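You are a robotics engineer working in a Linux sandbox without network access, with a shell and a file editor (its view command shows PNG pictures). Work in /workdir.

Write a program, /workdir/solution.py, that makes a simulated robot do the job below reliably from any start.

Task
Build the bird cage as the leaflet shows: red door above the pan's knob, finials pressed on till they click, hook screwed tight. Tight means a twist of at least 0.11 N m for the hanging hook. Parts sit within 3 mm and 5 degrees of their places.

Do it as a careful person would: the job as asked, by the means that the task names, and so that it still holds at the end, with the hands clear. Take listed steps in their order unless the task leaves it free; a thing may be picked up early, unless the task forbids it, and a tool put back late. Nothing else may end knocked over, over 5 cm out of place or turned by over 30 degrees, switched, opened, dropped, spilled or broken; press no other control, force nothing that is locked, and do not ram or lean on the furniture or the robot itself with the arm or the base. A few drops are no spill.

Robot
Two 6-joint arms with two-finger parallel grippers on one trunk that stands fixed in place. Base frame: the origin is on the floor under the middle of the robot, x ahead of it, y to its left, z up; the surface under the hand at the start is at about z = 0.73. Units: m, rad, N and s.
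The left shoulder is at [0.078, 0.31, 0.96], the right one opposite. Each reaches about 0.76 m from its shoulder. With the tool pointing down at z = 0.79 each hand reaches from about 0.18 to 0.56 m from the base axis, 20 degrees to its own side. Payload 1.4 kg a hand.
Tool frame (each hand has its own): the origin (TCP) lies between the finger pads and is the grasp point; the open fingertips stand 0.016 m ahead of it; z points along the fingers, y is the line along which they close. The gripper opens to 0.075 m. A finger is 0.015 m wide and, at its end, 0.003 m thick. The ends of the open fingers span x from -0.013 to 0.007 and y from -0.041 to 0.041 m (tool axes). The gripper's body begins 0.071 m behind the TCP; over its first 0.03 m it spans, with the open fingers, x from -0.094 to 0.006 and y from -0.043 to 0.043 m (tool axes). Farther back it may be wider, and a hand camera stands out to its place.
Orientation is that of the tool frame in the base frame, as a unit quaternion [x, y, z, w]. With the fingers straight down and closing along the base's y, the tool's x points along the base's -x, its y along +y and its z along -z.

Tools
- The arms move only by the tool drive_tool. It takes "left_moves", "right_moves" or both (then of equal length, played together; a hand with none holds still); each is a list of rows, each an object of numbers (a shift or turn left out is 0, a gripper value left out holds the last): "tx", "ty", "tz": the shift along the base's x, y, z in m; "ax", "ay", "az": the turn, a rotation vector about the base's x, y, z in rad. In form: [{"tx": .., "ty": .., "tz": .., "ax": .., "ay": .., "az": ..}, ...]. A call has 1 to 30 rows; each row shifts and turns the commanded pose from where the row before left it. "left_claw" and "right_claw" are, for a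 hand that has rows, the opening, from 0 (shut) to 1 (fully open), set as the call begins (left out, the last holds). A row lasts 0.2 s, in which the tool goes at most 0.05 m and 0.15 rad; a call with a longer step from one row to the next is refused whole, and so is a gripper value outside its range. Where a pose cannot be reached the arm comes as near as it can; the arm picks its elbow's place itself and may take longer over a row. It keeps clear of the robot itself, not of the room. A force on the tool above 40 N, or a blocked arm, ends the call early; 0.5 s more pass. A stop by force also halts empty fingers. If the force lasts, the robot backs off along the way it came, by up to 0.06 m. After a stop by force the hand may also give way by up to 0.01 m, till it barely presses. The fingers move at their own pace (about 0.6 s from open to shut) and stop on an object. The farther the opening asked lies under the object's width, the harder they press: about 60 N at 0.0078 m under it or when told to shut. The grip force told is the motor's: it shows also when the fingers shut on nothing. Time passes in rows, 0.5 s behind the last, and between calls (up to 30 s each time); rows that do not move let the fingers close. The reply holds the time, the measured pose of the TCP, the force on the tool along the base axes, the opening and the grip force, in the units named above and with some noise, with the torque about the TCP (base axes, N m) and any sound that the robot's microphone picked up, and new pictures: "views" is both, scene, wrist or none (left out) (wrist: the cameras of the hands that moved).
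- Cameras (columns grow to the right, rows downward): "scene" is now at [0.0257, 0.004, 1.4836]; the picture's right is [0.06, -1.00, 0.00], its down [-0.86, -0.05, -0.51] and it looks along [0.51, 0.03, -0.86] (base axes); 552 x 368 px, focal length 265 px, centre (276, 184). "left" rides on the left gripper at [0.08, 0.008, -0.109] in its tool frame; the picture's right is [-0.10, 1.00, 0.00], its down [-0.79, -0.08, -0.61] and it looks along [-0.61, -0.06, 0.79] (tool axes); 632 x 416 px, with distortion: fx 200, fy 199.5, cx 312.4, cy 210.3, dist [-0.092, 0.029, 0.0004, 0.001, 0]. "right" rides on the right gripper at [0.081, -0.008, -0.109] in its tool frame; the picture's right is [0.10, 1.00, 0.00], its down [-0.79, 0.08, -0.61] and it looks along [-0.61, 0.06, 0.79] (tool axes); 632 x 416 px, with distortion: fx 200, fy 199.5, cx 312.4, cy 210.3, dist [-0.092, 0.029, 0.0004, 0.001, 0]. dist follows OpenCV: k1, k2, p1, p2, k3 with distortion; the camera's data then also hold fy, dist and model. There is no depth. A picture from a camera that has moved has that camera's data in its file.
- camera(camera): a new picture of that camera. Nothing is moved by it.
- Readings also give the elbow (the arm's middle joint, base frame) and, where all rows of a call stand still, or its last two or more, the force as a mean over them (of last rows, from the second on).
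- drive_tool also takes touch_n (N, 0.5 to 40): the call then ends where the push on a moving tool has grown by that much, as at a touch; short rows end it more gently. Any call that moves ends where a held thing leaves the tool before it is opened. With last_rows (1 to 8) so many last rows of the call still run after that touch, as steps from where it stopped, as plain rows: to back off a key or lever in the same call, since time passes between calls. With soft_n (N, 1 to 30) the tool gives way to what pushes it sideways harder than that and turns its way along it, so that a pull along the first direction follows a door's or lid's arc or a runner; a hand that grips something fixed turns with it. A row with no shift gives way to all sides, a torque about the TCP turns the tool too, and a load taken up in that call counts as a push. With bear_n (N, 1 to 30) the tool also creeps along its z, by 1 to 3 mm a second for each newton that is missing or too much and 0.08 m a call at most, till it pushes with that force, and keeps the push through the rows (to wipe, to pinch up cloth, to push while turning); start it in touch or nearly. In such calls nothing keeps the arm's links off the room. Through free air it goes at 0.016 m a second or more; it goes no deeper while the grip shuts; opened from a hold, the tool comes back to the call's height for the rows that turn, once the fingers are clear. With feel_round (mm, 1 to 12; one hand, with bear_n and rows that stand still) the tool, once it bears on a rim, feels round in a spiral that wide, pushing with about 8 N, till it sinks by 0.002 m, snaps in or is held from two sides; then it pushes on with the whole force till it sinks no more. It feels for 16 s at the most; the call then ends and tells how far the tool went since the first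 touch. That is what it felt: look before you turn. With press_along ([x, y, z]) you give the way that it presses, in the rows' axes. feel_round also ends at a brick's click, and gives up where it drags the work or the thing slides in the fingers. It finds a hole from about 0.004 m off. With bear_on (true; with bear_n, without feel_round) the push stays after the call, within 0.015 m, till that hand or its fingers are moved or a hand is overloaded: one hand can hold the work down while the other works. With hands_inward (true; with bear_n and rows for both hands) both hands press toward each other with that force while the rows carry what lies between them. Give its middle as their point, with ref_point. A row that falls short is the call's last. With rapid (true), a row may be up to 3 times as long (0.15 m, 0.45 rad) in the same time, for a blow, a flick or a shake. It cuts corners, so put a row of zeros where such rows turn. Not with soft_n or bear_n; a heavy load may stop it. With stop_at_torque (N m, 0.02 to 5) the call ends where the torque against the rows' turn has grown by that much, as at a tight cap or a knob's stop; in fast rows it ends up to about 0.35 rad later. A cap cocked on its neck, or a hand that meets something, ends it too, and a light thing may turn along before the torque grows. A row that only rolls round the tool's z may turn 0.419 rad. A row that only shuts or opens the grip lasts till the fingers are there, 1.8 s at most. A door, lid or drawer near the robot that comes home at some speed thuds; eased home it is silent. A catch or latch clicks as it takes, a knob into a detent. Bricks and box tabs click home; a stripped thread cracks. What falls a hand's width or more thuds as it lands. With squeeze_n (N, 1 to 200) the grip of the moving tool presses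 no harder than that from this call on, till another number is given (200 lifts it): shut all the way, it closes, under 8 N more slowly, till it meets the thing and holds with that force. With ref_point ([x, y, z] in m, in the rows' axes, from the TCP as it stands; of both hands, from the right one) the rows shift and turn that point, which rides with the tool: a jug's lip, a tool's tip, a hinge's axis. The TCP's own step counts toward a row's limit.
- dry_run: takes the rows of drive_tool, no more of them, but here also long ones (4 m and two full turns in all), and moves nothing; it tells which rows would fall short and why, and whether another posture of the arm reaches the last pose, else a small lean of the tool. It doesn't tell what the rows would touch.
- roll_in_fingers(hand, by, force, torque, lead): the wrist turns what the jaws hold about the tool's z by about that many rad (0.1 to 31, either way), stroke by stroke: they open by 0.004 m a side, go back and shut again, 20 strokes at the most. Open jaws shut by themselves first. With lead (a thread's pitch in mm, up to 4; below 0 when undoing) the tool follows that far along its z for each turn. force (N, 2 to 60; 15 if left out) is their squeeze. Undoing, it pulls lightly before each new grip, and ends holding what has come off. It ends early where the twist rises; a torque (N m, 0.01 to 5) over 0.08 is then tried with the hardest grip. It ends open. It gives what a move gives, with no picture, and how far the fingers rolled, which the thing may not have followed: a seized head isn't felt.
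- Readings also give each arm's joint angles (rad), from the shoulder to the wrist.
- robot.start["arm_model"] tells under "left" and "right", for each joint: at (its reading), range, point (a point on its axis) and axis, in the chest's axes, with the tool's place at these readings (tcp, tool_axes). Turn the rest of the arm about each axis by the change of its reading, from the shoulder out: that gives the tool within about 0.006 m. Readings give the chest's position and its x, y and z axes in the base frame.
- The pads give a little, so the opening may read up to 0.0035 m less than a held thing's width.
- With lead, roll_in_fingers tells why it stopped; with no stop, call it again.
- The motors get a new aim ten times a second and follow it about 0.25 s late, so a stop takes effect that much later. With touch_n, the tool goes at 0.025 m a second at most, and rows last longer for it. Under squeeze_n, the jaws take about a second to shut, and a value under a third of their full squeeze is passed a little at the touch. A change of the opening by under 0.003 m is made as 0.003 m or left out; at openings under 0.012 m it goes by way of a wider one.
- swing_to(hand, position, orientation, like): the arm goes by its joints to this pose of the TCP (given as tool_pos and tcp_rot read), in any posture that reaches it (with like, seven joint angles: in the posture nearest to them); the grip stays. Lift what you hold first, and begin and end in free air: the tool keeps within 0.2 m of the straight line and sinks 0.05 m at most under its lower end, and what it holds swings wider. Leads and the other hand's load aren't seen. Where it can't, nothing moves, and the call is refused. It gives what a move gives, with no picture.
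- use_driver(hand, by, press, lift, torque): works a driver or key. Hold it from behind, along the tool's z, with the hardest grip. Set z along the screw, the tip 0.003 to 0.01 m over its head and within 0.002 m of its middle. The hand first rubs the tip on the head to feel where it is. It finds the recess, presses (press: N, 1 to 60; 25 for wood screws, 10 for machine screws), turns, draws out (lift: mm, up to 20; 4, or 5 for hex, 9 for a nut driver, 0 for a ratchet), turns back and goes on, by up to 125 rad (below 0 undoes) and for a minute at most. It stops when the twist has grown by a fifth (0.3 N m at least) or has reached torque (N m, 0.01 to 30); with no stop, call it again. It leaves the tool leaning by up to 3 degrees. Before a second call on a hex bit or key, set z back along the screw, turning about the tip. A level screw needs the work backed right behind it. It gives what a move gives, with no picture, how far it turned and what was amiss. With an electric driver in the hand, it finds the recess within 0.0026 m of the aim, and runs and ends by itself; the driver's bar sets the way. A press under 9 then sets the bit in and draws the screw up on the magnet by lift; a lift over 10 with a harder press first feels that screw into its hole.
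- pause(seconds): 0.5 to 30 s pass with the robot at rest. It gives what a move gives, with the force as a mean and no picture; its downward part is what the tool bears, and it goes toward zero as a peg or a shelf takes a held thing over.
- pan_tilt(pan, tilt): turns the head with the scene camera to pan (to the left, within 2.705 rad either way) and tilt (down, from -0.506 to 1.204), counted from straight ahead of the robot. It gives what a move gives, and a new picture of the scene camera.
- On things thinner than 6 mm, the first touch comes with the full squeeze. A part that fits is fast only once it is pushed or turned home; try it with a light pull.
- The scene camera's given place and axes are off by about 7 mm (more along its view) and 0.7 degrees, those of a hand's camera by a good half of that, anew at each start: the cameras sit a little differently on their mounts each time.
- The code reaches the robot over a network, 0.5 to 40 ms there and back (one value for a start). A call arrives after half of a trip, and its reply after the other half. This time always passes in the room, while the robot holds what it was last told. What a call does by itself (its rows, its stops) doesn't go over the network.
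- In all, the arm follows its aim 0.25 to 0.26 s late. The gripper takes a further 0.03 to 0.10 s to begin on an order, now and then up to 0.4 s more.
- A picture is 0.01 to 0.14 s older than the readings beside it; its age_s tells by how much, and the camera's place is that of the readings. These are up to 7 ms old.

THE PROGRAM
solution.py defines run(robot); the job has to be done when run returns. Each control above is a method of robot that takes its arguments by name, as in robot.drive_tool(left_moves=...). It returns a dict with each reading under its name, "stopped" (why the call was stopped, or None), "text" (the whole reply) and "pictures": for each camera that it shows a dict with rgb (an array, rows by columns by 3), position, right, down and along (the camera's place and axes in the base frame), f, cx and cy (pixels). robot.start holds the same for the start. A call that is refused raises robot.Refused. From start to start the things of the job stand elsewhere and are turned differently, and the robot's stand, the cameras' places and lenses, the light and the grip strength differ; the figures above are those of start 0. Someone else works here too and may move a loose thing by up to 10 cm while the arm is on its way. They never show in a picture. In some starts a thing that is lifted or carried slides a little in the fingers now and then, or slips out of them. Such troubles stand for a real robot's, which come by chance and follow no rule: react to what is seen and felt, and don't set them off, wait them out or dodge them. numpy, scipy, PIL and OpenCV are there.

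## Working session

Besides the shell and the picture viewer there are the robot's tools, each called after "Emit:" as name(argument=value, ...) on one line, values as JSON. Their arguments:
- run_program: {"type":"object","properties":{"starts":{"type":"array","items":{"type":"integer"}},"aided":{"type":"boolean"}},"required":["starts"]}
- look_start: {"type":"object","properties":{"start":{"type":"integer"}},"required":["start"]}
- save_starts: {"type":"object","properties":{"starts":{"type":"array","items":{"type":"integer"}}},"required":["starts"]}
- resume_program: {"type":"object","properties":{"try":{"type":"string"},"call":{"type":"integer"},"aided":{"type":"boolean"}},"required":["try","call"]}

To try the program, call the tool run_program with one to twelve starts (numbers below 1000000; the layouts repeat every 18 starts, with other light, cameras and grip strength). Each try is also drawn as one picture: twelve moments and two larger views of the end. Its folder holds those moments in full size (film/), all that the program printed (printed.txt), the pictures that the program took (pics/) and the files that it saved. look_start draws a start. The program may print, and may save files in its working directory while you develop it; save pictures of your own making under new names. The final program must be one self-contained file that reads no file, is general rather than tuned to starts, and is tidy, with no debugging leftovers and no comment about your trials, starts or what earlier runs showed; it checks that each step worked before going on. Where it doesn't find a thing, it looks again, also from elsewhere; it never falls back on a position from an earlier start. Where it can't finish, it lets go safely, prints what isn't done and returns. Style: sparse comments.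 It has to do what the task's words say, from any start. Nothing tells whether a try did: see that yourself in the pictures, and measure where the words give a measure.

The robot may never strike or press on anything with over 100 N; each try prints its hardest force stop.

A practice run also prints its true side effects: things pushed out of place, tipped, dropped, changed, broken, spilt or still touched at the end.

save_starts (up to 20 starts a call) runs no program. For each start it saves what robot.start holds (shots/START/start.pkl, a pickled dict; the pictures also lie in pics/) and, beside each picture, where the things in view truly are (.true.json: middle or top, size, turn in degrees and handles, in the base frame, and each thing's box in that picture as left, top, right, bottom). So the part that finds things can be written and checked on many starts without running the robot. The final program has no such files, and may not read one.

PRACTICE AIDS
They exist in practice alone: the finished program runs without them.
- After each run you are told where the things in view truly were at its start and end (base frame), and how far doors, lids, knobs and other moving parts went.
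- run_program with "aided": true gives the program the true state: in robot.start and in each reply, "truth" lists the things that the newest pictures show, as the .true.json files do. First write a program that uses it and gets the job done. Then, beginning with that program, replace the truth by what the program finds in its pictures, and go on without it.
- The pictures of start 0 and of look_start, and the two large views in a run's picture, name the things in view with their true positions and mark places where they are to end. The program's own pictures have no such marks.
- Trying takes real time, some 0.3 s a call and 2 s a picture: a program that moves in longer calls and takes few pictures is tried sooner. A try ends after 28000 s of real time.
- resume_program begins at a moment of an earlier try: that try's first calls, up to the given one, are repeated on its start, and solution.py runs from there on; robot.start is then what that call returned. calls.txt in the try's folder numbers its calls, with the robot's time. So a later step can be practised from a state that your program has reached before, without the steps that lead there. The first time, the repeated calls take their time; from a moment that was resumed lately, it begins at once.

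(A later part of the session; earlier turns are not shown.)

```bash
cd /workdir; ls runs | tail -15; for d in runs/025_*; do echo "== $d"; grep "RESULT\|TROUBLE\|DROPPING\|find dropped" $d/trace.txt | cut -c1-170; done | head -330
```

```text
024_start58
024_start59
025_start60
025_start61
025_start62
025_start63
025_start64
025_start65
025_start66
025_start67
025_start68
025_start69
025_start70
025_start71
fake
== runs/025_start60
[126] DROPPING cup [ 488.8 -266.3  874.2]
[127] TROUBLE the cup slipped out
[129] find dropped cup scene 0.72 [ 513.9 -342.1  734.3] t1 r101 | 0.85 [ 517.6 -354.9  749.6] t84 r-0 | 0.90 [ 511.2 -340.7  764.7] t178 r-78 |
[131] find dropped cup right 0.58 [ 680.4 -265.1  726.6] t4 r-28 | 0.74 [ 517.5 -355.7  752. ] t90 r1 | 0.76 [ 675.5 -262.9  757.4] t180 r36 |
[132] TROUBLE the cup cannot be stood up
[134] TROUBLE the cup cannot be stood up
[135] TROUBLE the cup cannot be stood up
[136] TROUBLE the cup cannot be stood up
[136] RESULT cup FAILED the cup cannot be stood up
[148] DROPPING cup [ 365.9 -312.6  852.4]
[149] TROUBLE the cup slipped out
[151] find dropped cup scene 0.72 [ 513.9 -342.3  733.9] t1 r100 | 0.86 [ 501.8 -328.9  749.9] t86 r-0 | 0.91 [ 512.1 -341.8  764.3] t178 r-81 |
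[153] find dropped cup right 0.49 [ 622.6 -153.9  734.8] t2 r-18 | 0.72 [ 517.7 -355.6  751.7] t90 r1 | 0.64 [ 513.4 -346.3  763.5] t177 r124 |
[154] TROUBLE the cup cannot be stood up
[156] TROUBLE the cup cannot be stood up
[157] TROUBLE the cup cannot be stood up
[158] TROUBLE the cup cannot be stood up
[158] RESULT cup FAILED the cup cannot be stood up
[170] DROPPING post [371.7 124.  873.5]
[171] TROUBLE the post slipped out
[173] find dropped post scene 0.90 [361.3 142.6 737.2] t89 r0 |
[229] RESULT post ok
[240] DROPPING finial [ 420.3 -364.8  840.1]
[241] TROUBLE the finial slipped out
[243] find dropped finial scene 0.73 [ 692.5 -105.4  725. ] t1 r-21 | 0.87 [ 313.9 -339.7  736.6] t90 r0 |
[245] find dropped finial right 0.62 [ 295.7 -334.1  727.8] t1 r104 | 0.65 [466.1 -88.5 735.4] t90 r0 |
[247] find dropped finial right 0.63 [ 301.4 -337.7  727.8] t1 r21 | 0.71 [ 315.4 -342.6  736.3] t89 r-0 |
[250] TROUBLE the finial is not where it was
[252] find dropped finial scene 0.67 [547.2 -76.  725.6] t1 r-40 | 0.89 [ 313.9 -339.9  736.5] t90 r0 |
[254] find dropped finial right 0.64 [ 296.  -334.2  727.7] t1 r122 | 0.65 [ 317.  -335.4  736.6] t90 r1 |
[256] find dropped finial right 0.71 [ 298.3 -332.8  727.7] t1 r16 | 0.75 [ 317.8 -336.2  736.6] t90 r-0 |
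[258] find dropped finial right 0.67 [ 405.9 -321.2  727.6] t1 r23 | 0.70 [ 290.9 -332.   736.3] t89 r-0 |
[261] TROUBLE the finial is not where it was
[263] find dropped finial scene 0.69 [ 401.4 -437.5  727.4] t0 r-15 | 0.89 [ 313.8 -339.5  736.5] t90 r0 |
[265] find dropped finial right 0.66 [ 296.2 -334.   727.7] t1 r66 | 0.66 [ 316.2 -341.   736.7] t90 r0 |
[267] find dropped finial right 0.72 [ 299.2 -332.6  727.9] t1 r-28 | 0.78 [ 317.9 -336.9  736.6] t91 r0 |
[269] find dropped finial right 0.68 [ 410.6 -320.9  727.2] t1 r60 | 0.69 [ 291.7 -331.2  736.2] t89 r-0 |
[272] TROUBLE the finial is not where it was
[274] find dropped finial scene 0.70 [ 401.4 -437.   727.4] t0 r-1 | 0.88 [ 313.8 -339.6  736.5] t90 r0 |
[276] find dropped finial right 0.59 [ 298.3 -334.9  727.7] t1 r42 | 0.67 [ 290.2 -328.7  737. ] t92 r-0 |
[279] TROUBLE the finial is not where it was
[279] RESULT finial FAILED the finial is not where it was
[292] DROPPING finial [ 354.  -238.1  779.7]
[293] TROUBLE the finial slipped out
[295] find dropped finial scene 0.69 [ 401.3 -437.5  727.4] t0 r-11 | 0.91 [ 356.3 -249.3  735.9] t90 r0 |
[297] find dropped finial right 0.72 [ 407.7 -172.9  726.9] t1 r13 | 0.55 [246.3 -61.4 736.4] t90 r-1 |
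[300] TROUBLE the finial is not where it was
[302] find dropped finial scene 0.70 [ 690.  -104.8  724.9] t1 r-21 | 0.89 [ 355.5 -249.9  735.9] t90 r0 |
[304] find dropped finial right 0.78 [ 344.7 -250.8  727.5] t2 r104 | 0.94 [ 356.2 -251.   735.9] t89 r0 |
[338] TROUBLE the finial cannot be set down
[347] RESULT finial ok
[357] DROPPING hook [ 576.4 -372.6  809.3]
[358] TROUBLE the hook slipped out
[360] find dropped hook scene 0.72 [ 610.1 -374.7  726.1] t1 r54 | 0.79 [ 610.9 -380.4  738.8] t90 r-85 | 0.77 [ 598.9 -371.1  738.9] t91 r-45 | 0.77 [ 599.7 -373.2  739.
[362] find dropped hook right 0.68 [ 613.5 -377.8  726.5] t5 r85 | 0.79 [ 600.5 -377.7  740.1] t93 r-84 | 0.96 [ 600.3 -377.1  740.2] t94 r-46 | 0.72 [ 600.  -375.8  740.
[380] find dropped hook scene 0.72 [ 348.  -435.8  727.5] t1 r162 | 0.81 [ 337.4 -433.1  740.2] t90 r-85 | 0.79 [ 335.6 -432.9  740.7] t91 r-45 | 0.80 [ 337.  -432.7  740
[382] find dropped hook right 0.63 [ 348.9 -442.8  728.3] t1 r-122 | 0.71 [ 337.1 -438.7  741.2] t92 r-84 | 0.94 [ 337.  -438.5  741.1] t92 r-46 | 0.69 [ 337.4 -438.5  74
[399] find dropped hook scene 0.82 [ 476.2 -433.3  726.6] t1 r154 | 0.81 [ 466.7 -427.   738.9] t90 r-85 | 0.86 [ 471.4 -424.5  739.3] t91 r-45 | 0.83 [ 466.9 -428.4  739
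[401] find dropped hook right 0.92 [ 480.  -439.9  726.3] t0 r86 | 0.68 [ 468.5 -439.9  738.5] t90 r-86 | 0.70 [ 469.1 -435.6  739. ] t91 r-45 | 0.83 [ 468.7 -437.9  738.
[416] RESULT hook ok
[427] DROPPING perch [547.4 226.1 842. ]
[428] TROUBLE the perch slipped out
[430] find dropped perch scene 0.99 [534.4 266.9 729.5] t1 r4 |
[431] TROUBLE no grip takes the perch to its place
[432] TROUBLE no grip takes the perch to its place
[433] TROUBLE no grip takes the perch to its place
[434] TROUBLE no grip takes the perch to its place
[434] RESULT perch FAILED no grip takes the perch to its place
== runs/025_start61
[16] TROUBLE the pan is not where it was
[18] find dropped pan scene 0.72 [358.5 108.4 728.5] t2 r-8 |
[131] DROPPING cup [ 356.9 -201.4  798.8]
[132] TROUBLE the cup slipped out
[134] find dropped cup scene 0.33 [252.8 -34.2 729.1] t1 r8 | 0.81 [ 288.8 -227.7  744.4] t85 r-0 | 0.88 [ 302.1 -236.3  759.1] t180 r-161 |
[136] find dropped cup right 0.42 [ 508.4 -390.8  728.6] t1 r2 | 0.63 [ 291.5 -247.8  744.7] t87 r0 | 0.85 [ 303.8 -240.1  759.1] t179 r144 |
[154] find dropped cup scene 0.81 [ 326.9 -277.9  728.8] t1 r50 | 0.64 [ 323.  -263.3  744.3] t85 r-0 | 0.61 [ 327.9 -275.5  758.9] t179 r-141 |
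[156] find dropped cup right 0.89 [ 327.7 -280.3  729.1] t1 r153 | 0.62 [ 499.6 -289.7  743.5] t84 r-1 | 0.61 [ 495.3 -303.9  758.2] t179 r-160 |
[179] RESULT cup ok
[191] DROPPING cup [ 372.5 -256.2  844.8]
[192] TROUBLE the cup slipped out
[194] find dropped cup scene 0.49 [658.4 -99.4 735. ] t1 r-12 | 0.47 [491.3  50.9 743. ] t85 r-1 | 0.42 [486.1  38.3 757.7] t179 r104 |
[196] find dropped cup right 0.59 [668.6 -95.9 727.1] t1 r-4 | 0.79 [ 674.1 -240.7  750.6] t85 r-1 | 0.91 [ 661.  -237.2  765.7] t179 r-26 |
[198] find dropped cup right 0.52 [655.  -29.2 726.3] t2 r96 | 0.61 [ 675.8 -113.4  749.7] t83 r-0 | 0.61 [ 664.5 -111.   765. ] t175 r75 |
[200] find dropped cup right 0.64 [ 668.  -241.5  727.2] t1 r13 | 0.58 [548.8 -60.1 750.7] t85 r-1 | 0.57 [ 496.2 -345.8  781.7] t180 r3 |
[202] find dropped cup right 0.56 [649.9 -43.5 726.9] t0 r102 | 0.67 [ 672.5 -130.6  750.2] t83 r-0 | 0.66 [ 662.1 -264.6  765.6] t177 r93 |
[203] TROUBLE the cup cannot be stood up
[205] TROUBLE the cup cannot be stood up
[206] TROUBLE the cup cannot be stood up
[207] TROUBLE the cup cannot be stood up
[207] RESULT cup FAILED the cup cannot be stood up
[219] DROPPING post [443.8  87.  862.3]
[220] TROUBLE the post slipped out
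[222] find dropped post scene 0.79 [455.1 121.6 738.8] t91 r-0 |
[258] RESULT post ok
[268] DROPPING finial [ 334.2 -250.1  805.8]
[269] TROUBLE the finial slipped out
[271] find dropped finial scene 0.52 [494.   -2.6 727. ] t1 r-17 | 0.97 [ 352.  -293.4  736.9] t90 r-0 |
[273] find dropped finial right 0.77 [ 339.2 -296.   728.3] t2 r13 | 0.97 [ 352.4 -297.3  736.9] t90 r0 |
[307] TROUBLE the finial cannot be set down
[316] TROUBLE the grip on the finial does not take it to its place
[335] find dropped finial scene 0.52 [466.2  -1.9 772.4] t1 r-14 | 0.95 [ 365.  -276.2  736.6] t89 r-0 |
[337] find dropped finial right 0.73 [ 353.2 -278.3  728.3] t4 r35 | 0.94 [ 367.2 -280.3  736.7] t90 r0 |
[370] TROUBLE the finial cannot be set down
[379] TROUBLE the grip on the finial does not take it to its place
[379] RESULT finial FAILED the grip on the finial does not take it to its place
[392] DROPPING finial [ 397.2 -293.8  812.3]
[393] TROUBLE the finial slipped out
[395] find dropped finial scene 0.41 [ 308.3 -212.8  728.1] t0 r-9 | 0.85 [ 301.6 -201.4  737. ] t91 r-0 |
[397] find dropped finial right 0.65 [ 306.7 -215.9  727.8] t1 r-102 | 0.69 [278.  -68.2 737.4] t91 r-0 |
[399] find dropped finial right 0.74 [ 309.4 -212.9  728. ] t3 r153 | 0.91 [ 303.1 -206.2  737.1] t92 r-0 |
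[417] find dropped finial scene 0.48 [ 452.3 -409.8  727. ] t0 r-6 | 0.89 [ 464.8 -417.4  735.6] t89 r0 |
[419] find dropped finial right 0.87 [ 452.1 -410.4  726.9] t1 r-50 | 0.86 [ 465.8 -417.8  735.3] t89 r0 |
[434] RESULT finial ok
[444] DROPPING hook [ 546.3 -368.9  820.6]
[445] TROUBLE the hook slipped out
[447] find dropped hook scene 0.60 [ 530.6 -274.7  726.3] t0 r149 | 0.69 [ 518.9 -274.5  739.2] t91 r-85 | 0.70 [ 518.9 -270.5  739.5] t91 r-45 | 0.69 [ 515.6 -277.7  747
[449] find dropped hook right 0.67 [ 537.3 -279.5  726.6] t1 r176 | 0.90 [ 541.1 -280.6  738.7] t90 r-84 | 0.76 [ 541.7 -281.1  737.7] t88 r-47 | 0.73 [ 541.1 -280.9  738
[450] TROUBLE the hook cannot be stood up
[452] TROUBLE the hook cannot be stood up
[453] TROUBLE the hook cannot be stood up
[454] TROUBLE the hook cannot be stood up
[454] RESULT hook FAILED the hook cannot be stood up
[466] DROPPING perch [517.1 156.2 783.5]
[467] TROUBLE the perch slipped out
[469] find dropped perch scene 0.96 [516.9 160.2 730.9] t0 r1 |
[470] TROUBLE no grip takes the perch to its place
[471] TROUBLE no grip takes the perch to its place
[472] TROUBLE no grip takes the perch to its place
[473] TROUBLE no grip takes the perch to its place
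[473] RESULT perch FAILED no grip takes the perch to its place
== runs/025_start62
[127] DROPPING cup [ 292.9 -419.4  810.9]
[128] TROUBLE the cup slipped out
[130] find dropped cup scene 0.58 [ 564.3 -402.1  729.5] t1 r-24 | 0.86 [ 355.  -427.4  746.3] t85 r1 | 0.84 [ 365.6 -419.1  760.6] t179 r-114 |
[132] find dropped cup right 0.57 [ 534.4 -416.3  738.7] t4 r-4 | 0.62 [ 332.2 -482.9  783.8] t85 r-0 | 0.64 [ 320.5 -472.4  797.6] t176 r-30 |
[134] find dropped cup right 0.53 [ 577.7 -131.1  729. ] t1 r-16 | 0.83 [ 359.9 -435.6  747.1] t88 r2 | 0.81 [ 362.2 -428.3  761. ] t178 r-75 |
[152] find dropped cup scene 0.74 [ 369.8 -427.5  730.3] t1 r28 | 0.90 [ 386.6 -421.4  745.7] t85 r-0 | 0.91 [ 371.8 -426.6  760.4] t179 r-145 |
[154] find dropped cup right 0.96 [ 371.7 -431.3  730.2] t0 r-175 | 0.76 [ 381.9 -443.8  745.9] t86 r1 | 0.85 [ 371.2 -431.6  760.5] t173 r3 |
[177] RESULT cup ok
[187] DROPPING cup [ 322.4 -438.1  885.1]
[188] TROUBLE the cup slipped out
[190] find dropped cup scene 0.70 [ 282.1 -416.6  731.1] t0 r-53 | 0.91 [ 294.5 -436.6  746. ] t85 r0 | 0.97 [ 288.  -426.1  760.7] t179 r-46 |
[192] find dropped cup right 0.62 [ 553.9 -427.7  729.5] t3 r11 | 0.58 [ 549.  -285.1  752.2] t84 r0 | 0.58 [ 530.5 -261.4  773.3] t177 r174 |
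[194] find dropped cup right 0.53 [ 286.7 -428.1  730.4] t3 r-86 | 0.88 [ 295.2 -440.1  746.9] t88 r1 | 0.85 [ 287.4 -429.4  760.9] t179 r82 |
[212] find dropped cup scene 0.82 [ 218.5 -391.1  731.7] t1 r32 | 0.59 [ 209.5 -446.   747.2] t85 r-0 | 0.58 [ 194.4 -450.8  761.9] t180 r-110 |
[213] find dropped cup scene 0.81 [ 218.4 -390.8  731.7] t1 r48 | 0.58 [ 209.7 -444.2  747.1] t84 r-0 | 0.56 [ 196.5 -449.2  762. ] t180 r115 |
[215] find dropped cup right 0.96 [ 218.6 -393.6  731.9] t0 r24 | 0.66 [ 327.3 -512.5  746.7] t85 r0 | 0.66 [ 312.1 -509.6  761.4] t178 r26 |
[215] TROUBLE no grip takes the cup to its place
[217] TROUBLE no grip takes the cup to its place
[218] TROUBLE no grip takes the cup to its place
[219] TROUBLE no grip takes the cup to its place
[219] RESULT cup FAILED no grip takes the cup to its place
[231] DROPPING post [320.8 -57.4 842.7]
[232] TROUBLE the post slipped out
[234] find dropped post scene 0.66 [ 366.6 -117.1  737.7] t89 r1 |
[237] TROUBLE the post is not where it was
[239] find dropped post scene 0.67 [590.  -89.7 737.7] t89 r-1 |
[240] TROUBLE no grip takes the post to its place
[241] TROUBLE no grip takes the post to its place
[242] TROUBLE no grip takes the post to its place
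[242] RESULT post FAILED no grip takes the post to its place
[254] DROPPING finial [ 263.4 -429.6  841. ]
[255] TROUBLE the finial slipped out
[257] find dropped finial scene 0.67 [ 359.4 -400.6  730.9] t0 r-33 | 0.97 [ 370.8 -401.   739.4] t89 r-0 |
[259] find dropped finial right 0.63 [ 359.9 -403.9  730.9] t2 r-61 | 0.60 [ 548.6 -359.8  746.7] t91 r-1 |
[261] find dropped finial right 0.73 [ 359.2 -403.9  730.7] t1 r-71 | 0.93 [ 372.6 -403.1  739.4] t89 r-0 |
[263] find dropped finial right 0.63 [ 360.9 -403.2  730.9] t1 r-39 | 0.64 [ 563.4 -240.4  746.7] t89 r-1 |
[265] find dropped finial right 0.62 [ 358.5 -394.9  730.7] t2 r-49 | 0.70 [ 386.8 -418.7  740.5] t92 r1 |
[267] find dropped finial right 0.66 [ 553.6 -397.   737.7] t1 r-11 | 0.65 [ 331.1 -526.1  739.9] t90 r1 |
[269] find dropped finial right 0.70 [ 450.  -510.2  730.8] t1 r32 | 0.92 [ 372.  -401.9  739.6] t90 r-0 |
[271] find dropped finial right 0.54 [ 332.2 -512.4  731. ] t2 r-109 | 0.59 [ 431.9 -179.8  784.3] t90 r-1 |
[273] find dropped finial right 0.62 [ 172.9 -271.7  731.9] t3 r4 | 0.90 [ 372.8 -402.7  739.8] t90 r-0 |
[275] find dropped finial right 0.54 [ 415.9 -528.9  730.5] t0 r29 | 0.62 [ 549.1 -361.8  746.5] t91 r-1 |
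[277] find dropped finial right 0.41 [ 447.4 -196.9  729.8] t1 r33 | 0.43 [ 449.3 -205.9  738.4] t89 r1 |
[280] find dropped finial left 0.60 [ 552.3 -193.3  728.8] t1 r-19 | 0.76 [ 555.  -180.5  738.2] t89 r-0 |
[283] find dropped finial right 0.44 [ 557.2 -366.   737.4] t0 r-50 | 0.42 [ 567.6 -374.4  745. ] t89 r0 |
[283] TROUBLE the finial is nowhere to be seen
[285] find dropped finial scene 0.63 [ 351.5 -402.8  730.8] t0 r6 | 0.97 [ 370.5 -400.1  739.4] t90 r-0 |
[287] find dropped finial right 0.61 [ 360.9 -403.4  730.8] t1 r-49 | 0.71 [ 509.2 -116.4  737.9] t89 r1 |
[289] find dropped finial right 0.67 [ 597.9 -241.1  728.9] t1 r-143 | 0.85 [ 589.  -421.3  738. ] t89 r1 |
[291] find dropped finial right 0.68 [ 760.9 -356.9  727.6] t1 r-81 | 0.65 [ 605.7 -235.9  738. ] t90 r-1 |
[293] find dropped finial right 0.65 [513.2  96.7 754.6] t0 r-86 | 0.70 [ 606.9 -291.3  737.8] t89 r-0 |
[295] find dropped finial right 0.62 [ 666.5 -211.7  728.5] t1 r40 | 0.60 [ 657.2 -210.1  737.2] t90 r-0 |
[297] find dropped finial right 0.66 [468.8 -16.3 775.1] t2 r-2 | 0.80 [ 590.6 -420.5  738.2] t90 r1 |
[299] find dropped finial right 0.65 [ 755.7 -353.2  727.7] t0 r-29 | 0.65 [ 605.8 -238.9  737.7] t90 r-1 |
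[301] find dropped finial right 0.66 [ 359.6 -401.5  730.7] t1 r-55 | 0.92 [ 373.6 -404.4  738.9] t88 r-0 |
[303] find dropped finial right 0.62 [ 360.1 -403.4  730.9] t1 r-29 | 0.70 [ 504.9 -114.5  738.6] t91 r1 |
[306] find dropped finial left 0.59 [503.6 -68.8 729.3] t1 r56 | 0.62 [470.7 -33.5 784. ] t90 r1 |
[309] find dropped finial right 0.60 [ 782.2 -323.   727.5] t1 r-25 | 0.71 [ 599.9 -261.6  737.6] t89 r1 |
[311] find dropped finial right 0.66 [306.7  38.9 776.5] t1 r-25 | 0.76 [329.1  37.3 784.1] t90 r-1 |
[314] find dropped finial left 0.71 [ 572.5 -253.5  729.3] t1 r81 | 0.70 [526.6  41.5 738.7] t92 r0 |
[314] TROUBLE the finial is nowhere to be seen
[316] find dropped finial scene 0.62 [ 352.4 -402.9  730.8] t1 r-3 | 0.88 [ 585.5 -420.5  737.9] t90 r1 |
[318] find dropped finial right 0.75 [ 712.7 -515.5  728.6] t1 r-8 | 0.62 [ 443.3 -524.8  746.1] t90 r1 |
[320] find dropped finial right 0.61 [ 590.9 -292.   729. ] t1 r1 | 0.77 [ 587.6 -460.8  738.2] t90 r1 |
[322] find dropped finial right 0.62 [ 681.4 -495.9  728.5] t1 r-55 | 0.68 [ 592.9 -411.4  737.8] t89 r1 |
[323] TROUBLE the finial cannot be stood up
[325] TROUBLE the finial cannot be stood up
[325] RESULT finial FAILED the finial cannot be stood up
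[337] DROPPING finial [ 351.9 -479.5  837.3]
[338] TROUBLE the finial slipped out
[340] find dropped finial scene 0.92 [ 344.5 -426.6  730.9] t0 r-11 | 0.86 [ 586.3 -450.3  738.1] t90 r1 |
[342] find dropped finial right 0.64 [ 488.  -329.   775.8] t1 r-115 | 0.68 [ 565.6 -316.   777. ] t90 r-1 |
[344] find dropped finial right 0.80 [ 367.  -406.3  730.6] t3 r-138 | 0.69 [ 557.5 -250.7  777.1] t90 r-1 |
[360] RESULT finial ok
[370] DROPPING hook [ 372.  -485.   858.4]
[371] TROUBLE the hook slipped out
[373] find dropped hook scene 0.79 [ 344.7 -495.3  738.2] t1 r137 | 0.84 [ 337.6 -498.8  750.8] t90 r-84 | 0.86 [ 346.4 -488.7  744.5] t91 r-46 | 0.80 [ 345.2 -488.2  744
[375] find dropped hook right 0.62 [ 347.7 -499.1  738.4] t4 r173 | 0.64 [ 341.3 -494.7  745.7] t94 r-85 | 0.66 [ 343.6 -492.   743.2] t90 r-46 | 0.66 [ 344.9 -491.7  745
[377] find dropped hook right 0.75 [ 344.8 -499.   738.3] t1 r-20 | 0.63 [ 342.2 -491.6  744.5] t92 r-85 | 0.68 [ 341.3 -492.3  745.1] t92 r-45 | 0.72 [ 342.8 -492.3  744
[393] RESULT hook ok
[404] DROPPING perch [369.3  58.4 914.9]
[405] TROUBLE the perch slipped out
[407] find dropped perch scene 0.97 [330.1 125.5 735.1] t1 r18 |
[408] TROUBLE no grip takes the perch to its place
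[409] TROUBLE no grip takes the perch to its place
[410] TROUBLE no grip takes the perch to its place
[411] TROUBLE no grip takes the perch to its place
[411] RESULT perch FAILED no grip takes the perch to its place
== runs/025_start63
[142] DROPPING cup [ 381.7 -369.6  869.2]
[143] TROUBLE the cup slipped out
[145] find dropped cup scene 0.52 [ 627.1 -408.2  727.9] t1 r140 | 0.76 [ 278.4 -383.3  745.4] t85 r1 | 0.80 [ 285.6 -370.9  760. ] t179 r-147 |
[147] find dropped cup right 0.52 [ 467.4 -392.2  728.5] t3 r-54 | 0.88 [ 283.5 -388.9  745.7] t87 r1 | 0.68 [ 489.1 -394.2  758.4] t179 r44 |
[165] find dropped cup scene 0.84 [ 358.8 -402.   728.3] t1 r14 | 0.72 [ 631.2 -268.6  741.5] t86 r-1 | 0.76 [ 636.  -284.3  755.9] t180 r-143 |
[167] find dropped cup right 0.91 [ 360.8 -404.8  728.3] t1 r-133 | 0.63 [ 652.6 -375.   740.4] t84 r0 | 0.57 [ 489.7 -285.3  786.5] t176 r144 |
[192] RESULT cup ok
[202] DROPPING cup [ 290.9 -360.5  847.2]
[203] TROUBLE the cup slipped out
[205] find dropped cup scene 0.44 [ 349.6 -463.2  728. ] t1 r-111 | 0.56 [ 571.6 -444.5  806.2] t85 r0 | 0.64 [ 565.5 -438.8  820.8] t179 r22 |
[207] find dropped cup right 0.31 [ 557.4 -420.   791.4] t2 r-54 | 0.51 [ 581.7 -432.   804.6] t81 r1 | 0.46 [ 568.8 -437.1  820.5] t176 r31 |
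[209] find dropped cup right 0.42 [ 340.9 -443.8  727.9] t2 r152 | 0.63 [ 400.2 -154.   750.7] t85 r0 | 0.63 [ 385.3 -159.6  765.1] t179 r-165 |
[211] find dropped cup right 0.56 [ 585.3 -246.1  725.6] t2 r21 | 0.72 [ 567.3 -401.   765.4] t86 r0 | 0.69 [ 554.6 -397.2  779.4] t178 r68 |
[212] TROUBLE the cup cannot be stood up
[214] TROUBLE the cup cannot be stood up
[215] TROUBLE the cup cannot be stood up
[216] TROUBLE the cup cannot be stood up
[216] RESULT cup FAILED the cup cannot be stood up
[226] TROUBLE the post slipped out
[228] find dropped post scene 0.64 [229.8 197.4 739.7] t91 r-0 |
[230] find dropped post right 0.42 [239.2 402.  775.3] t89 r0 |
[233] find dropped post left 0.56 [213.7 252.5 738.9] t90 r0 |
[236] find dropped post right 0.34 [255.8 449.5 732.4] t86 r-1 |
[239] find dropped post left 0.60 [279.  308.9 744.8] t90 r-2 |
[242] find dropped post right 0.51 [291.5 201.3 780.2] t92 r1 |
[245] find dropped post left 0.65 [270.7 241.6 747.4] t91 r3 |
[248] find dropped post right 0.51 [233.2 389.5 747.5] t95 r-0 |
[250] find dropped post right 0.59 [293.  253.9 739.5] t91 r1 |
[253] find dropped post right 0.49 [282.2 247.1 745.4] t94 r-3 |
[255] find dropped post right 0.25 [238.4 376.3 739.6] t90 r-1 |
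[257] find dropped post right 0.64 [281.6 287.4 744.4] t93 r-0 |
[260] find dropped post right 0.51 [284.2 226.6 784.6] t94 r1 |
[260] TROUBLE the post is nowhere to be seen
[262] find dropped post scene 0.66 [236.8 199.3 740.7] t91 r-1 |
[264] find dropped post right 0.61 [256.7 339.4 738.8] t90 r-0 |
[267] find dropped post left 0.58 [212.9 279.7 738.4] t90 r-4 |
[270] find dropped post right 0.55 [259.  392.7 737.4] t89 r2 |
[273] find dropped post left 0.69 [338.2 233.4 769. ] t94 r-2 |
[276] TROUBLE the post is not where it was
[278] find dropped post scene 0.45 [457.7  99.5 734.5] t89 r-0 |
[280] find dropped post left
[282] find dropped post left 0.37 [249.3 456.6 919.8] t93 r-2 |
[284] find dropped post left 0.38 [274.1 305.2 739. ] t90 r-0 |
[287] find dropped post right 0.41 [277.3 296.6 771.8] t87 r-0 |
[290] find dropped post left 0.37 [437.5  45.5 781.8] t90 r6 |
[293] find dropped post right 0.40 [307.4 512.5 741.6] t92 r1 |
[293] TROUBLE the post is nowhere to be seen
[295] find dropped post scene 0.44 [ 489.9 -124.   733.7] t88 r-0 |
[297] find dropped post left
[299] find dropped post left 0.38 [249.2 453.2 918.2] t92 r-3 |
[301] find dropped post left 0.42 [271.  299.8 737.9] t90 r0 |
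[304] find dropped post right 0.39 [280.5 289.3 775.7] t89 r1 |
[307] find dropped post left 0.41 [437.8  44.1 784.3] t91 r6 |
[310] find dropped post right 0.50 [304.6 506.5 743.9] t93 r-0 |
[310] TROUBLE the post is nowhere to be seen
[310] RESULT post FAILED the post is nowhere to be seen
[323] DROPPING finial [ 408.6 -453.1  796.4]
[324] TROUBLE the finial slipped out
[326] find dropped finial scene 0.47 [ 648.  -290.4  723.3] t1 r0 | 0.78 [ 647.4 -281.1  732.2] t91 r-0 |
[328] find dropped finial right 0.54 [ 657.9 -230.9  723.4] t1 r4 | 0.74 [ 656.9 -290.4  732.9] t90 r2 |
[330] find dropped finial right 0.66 [ 635.  -362.9  723.6] t1 r-38 | 0.65 [ 647.3 -358.6  732.3] t89 r-1 |
[332] find dropped finial right 0.68 [ 654.2 -237.8  723.3] t0 r10 | 0.75 [ 643.1 -416.2  731.9] t89 r1 |
[334] find dropped finial right 0.65 [ 561.  -370.3  725. ] t1 r10 | 0.71 [ 555.5 -369.2  741.3] t89 r-0 |
[336] find dropped finial right 0.55 [ 689.4 -395.2  722.6] t1 r67 | 0.63 [ 654.4 -253.   731.8] t89 r1 |
[338] find dropped finial right 0.63 [ 641.2 -460.9  723.4] t1 r-15 | 0.94 [ 474.8 -403.9  734.3] t89 r-1 |
[340] find dropped finial right 0.63 [ 642.8 -290.6  723.2] t1 r20 | 0.90 [ 473.9 -402.9  734.1] t89 r-0 |
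[341] TROUBLE the finial cannot be stood up
[343] TROUBLE the finial cannot be stood up
[344] TROUBLE the finial cannot be stood up
[345] TROUBLE the finial cannot be stood up
[345] RESULT finial FAILED the finial cannot be stood up
[357] DROPPING finial [ 417.9 -497.6  786.9]
[358] TROUBLE the finial slipped out
[360] find dropped finial scene 0.94 [ 423.  -495.4  732.9] t1 r-0 | 0.80 [ 646.5 -281.5  731.8] t91 r-0 |
[362] find dropped finial right 0.88 [ 424.  -498.6  733. ] t1 r21 | 0.78 [ 428.9 -507.2  733.5] t86 r-1 |
[378] RESULT finial ok
[379] TROUBLE no grip takes the hook to its place
[381] TROUBLE no grip takes the hook to its place
[382] TROUBLE no grip takes the hook to its place
[383] TROUBLE no grip takes the hook to its place
[384] TROUBLE no grip takes the hook to its place
[384] RESULT hook FAILED no grip takes the hook to its place
[396] DROPPING perch [423.5 151.4 882.1]
[397] TROUBLE the perch slipped out
[399] find dropped perch scene 0.83 [444.3 172.9 736.3] t1 r78 |
[400] TROUBLE no grip takes the perch to its place
[401] TROUBLE no grip takes the perch to its place
[402] TROUBLE no grip takes the perch to its place
[403] TROUBLE no grip takes the perch to its place
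[403] RESULT perch FAILED no grip takes the perch to its place
== runs/025_start64
[128] DROPPING cup [ 520.  -381.5  849.3]
[129] TROUBLE the cup slipped out
[131] find dropped cup scene 0.80 [ 537.6 -379.3  726.1] t1 r11 | 0.87 [ 543.1 -380.5  749.4] t84 r-0 | 0.87 [ 532.4 -375.   764.3] t179 r-17 |
[133] find dropped cup right 0.79 [ 540.5 -380.   725.9] t4 r-106 | 0.82 [ 525.5 -383.1  742.1] t88 r1 | 0.80 [ 539.6 -376.1  755.9] t174 r98 |
[142] TROUBLE missed the cup
[144] find dropped cup scene 0.81 [ 536.5 -379.3  725.9] t1 r24 | 0.87 [ 516.3 -372.7  749.5] t86 r1 | 0.83 [ 527.5 -371.7  764.1] t178 r119 |
[146] find dropped cup right 0.80 [ 539.5 -379.   725.9] t3 r-91 | 0.88 [ 525.4 -384.   741.9] t88 r1 | 0.77 [ 546.3 -381.8  755.3] t175 r-1 |
[155] TROUBLE missed the cup
[157] find dropped cup scene 0.77 [ 539.3 -380.4  725.6] t1 r10 | 0.88 [ 550.5 -387.6  740.7] t84 r-0 | 0.86 [ 535.9 -379.4  755.7] t179 r-17 |
[159] find dropped cup right 0.76 [ 540.1 -381.5  725.3] t7 r-89 | 0.77 [ 524.8 -383.4  742.4] t89 r0 | 0.79 [ 539.1 -376.1  755.6] t175 r-109 |
[160] TROUBLE the cup cannot be stood up
[162] TROUBLE the cup cannot be stood up
[162] RESULT cup FAILED the cup cannot be stood up
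[174] DROPPING cup [ 377.8 -349.9  783.2]
[175] TROUBLE the cup slipped out
[177] find dropped cup scene 0.53 [ 652.7 -355.5  732.4] t1 r-9 | 0.82 [ 314.5 -343.5  742. ] t86 r1 | 0.81 [ 329.6 -340.8  756.4] t179 r49 |
[179] find dropped cup right 0.45 [ 304.2 -342.5  726.5] t3 r16 | 0.90 [ 344.9 -347.1  742.5] t90 r-0 | 0.78 [ 331.1 -345.1  756.2] t179 r-151 |
[197] find dropped cup scene 0.86 [ 274.1 -373.9  726.3] t1 r28 | 0.66 [ 263.2 -107.6  741.7] t84 r1 | 0.71 [255.1 -94.6 756.6] t180 r-73 |
```

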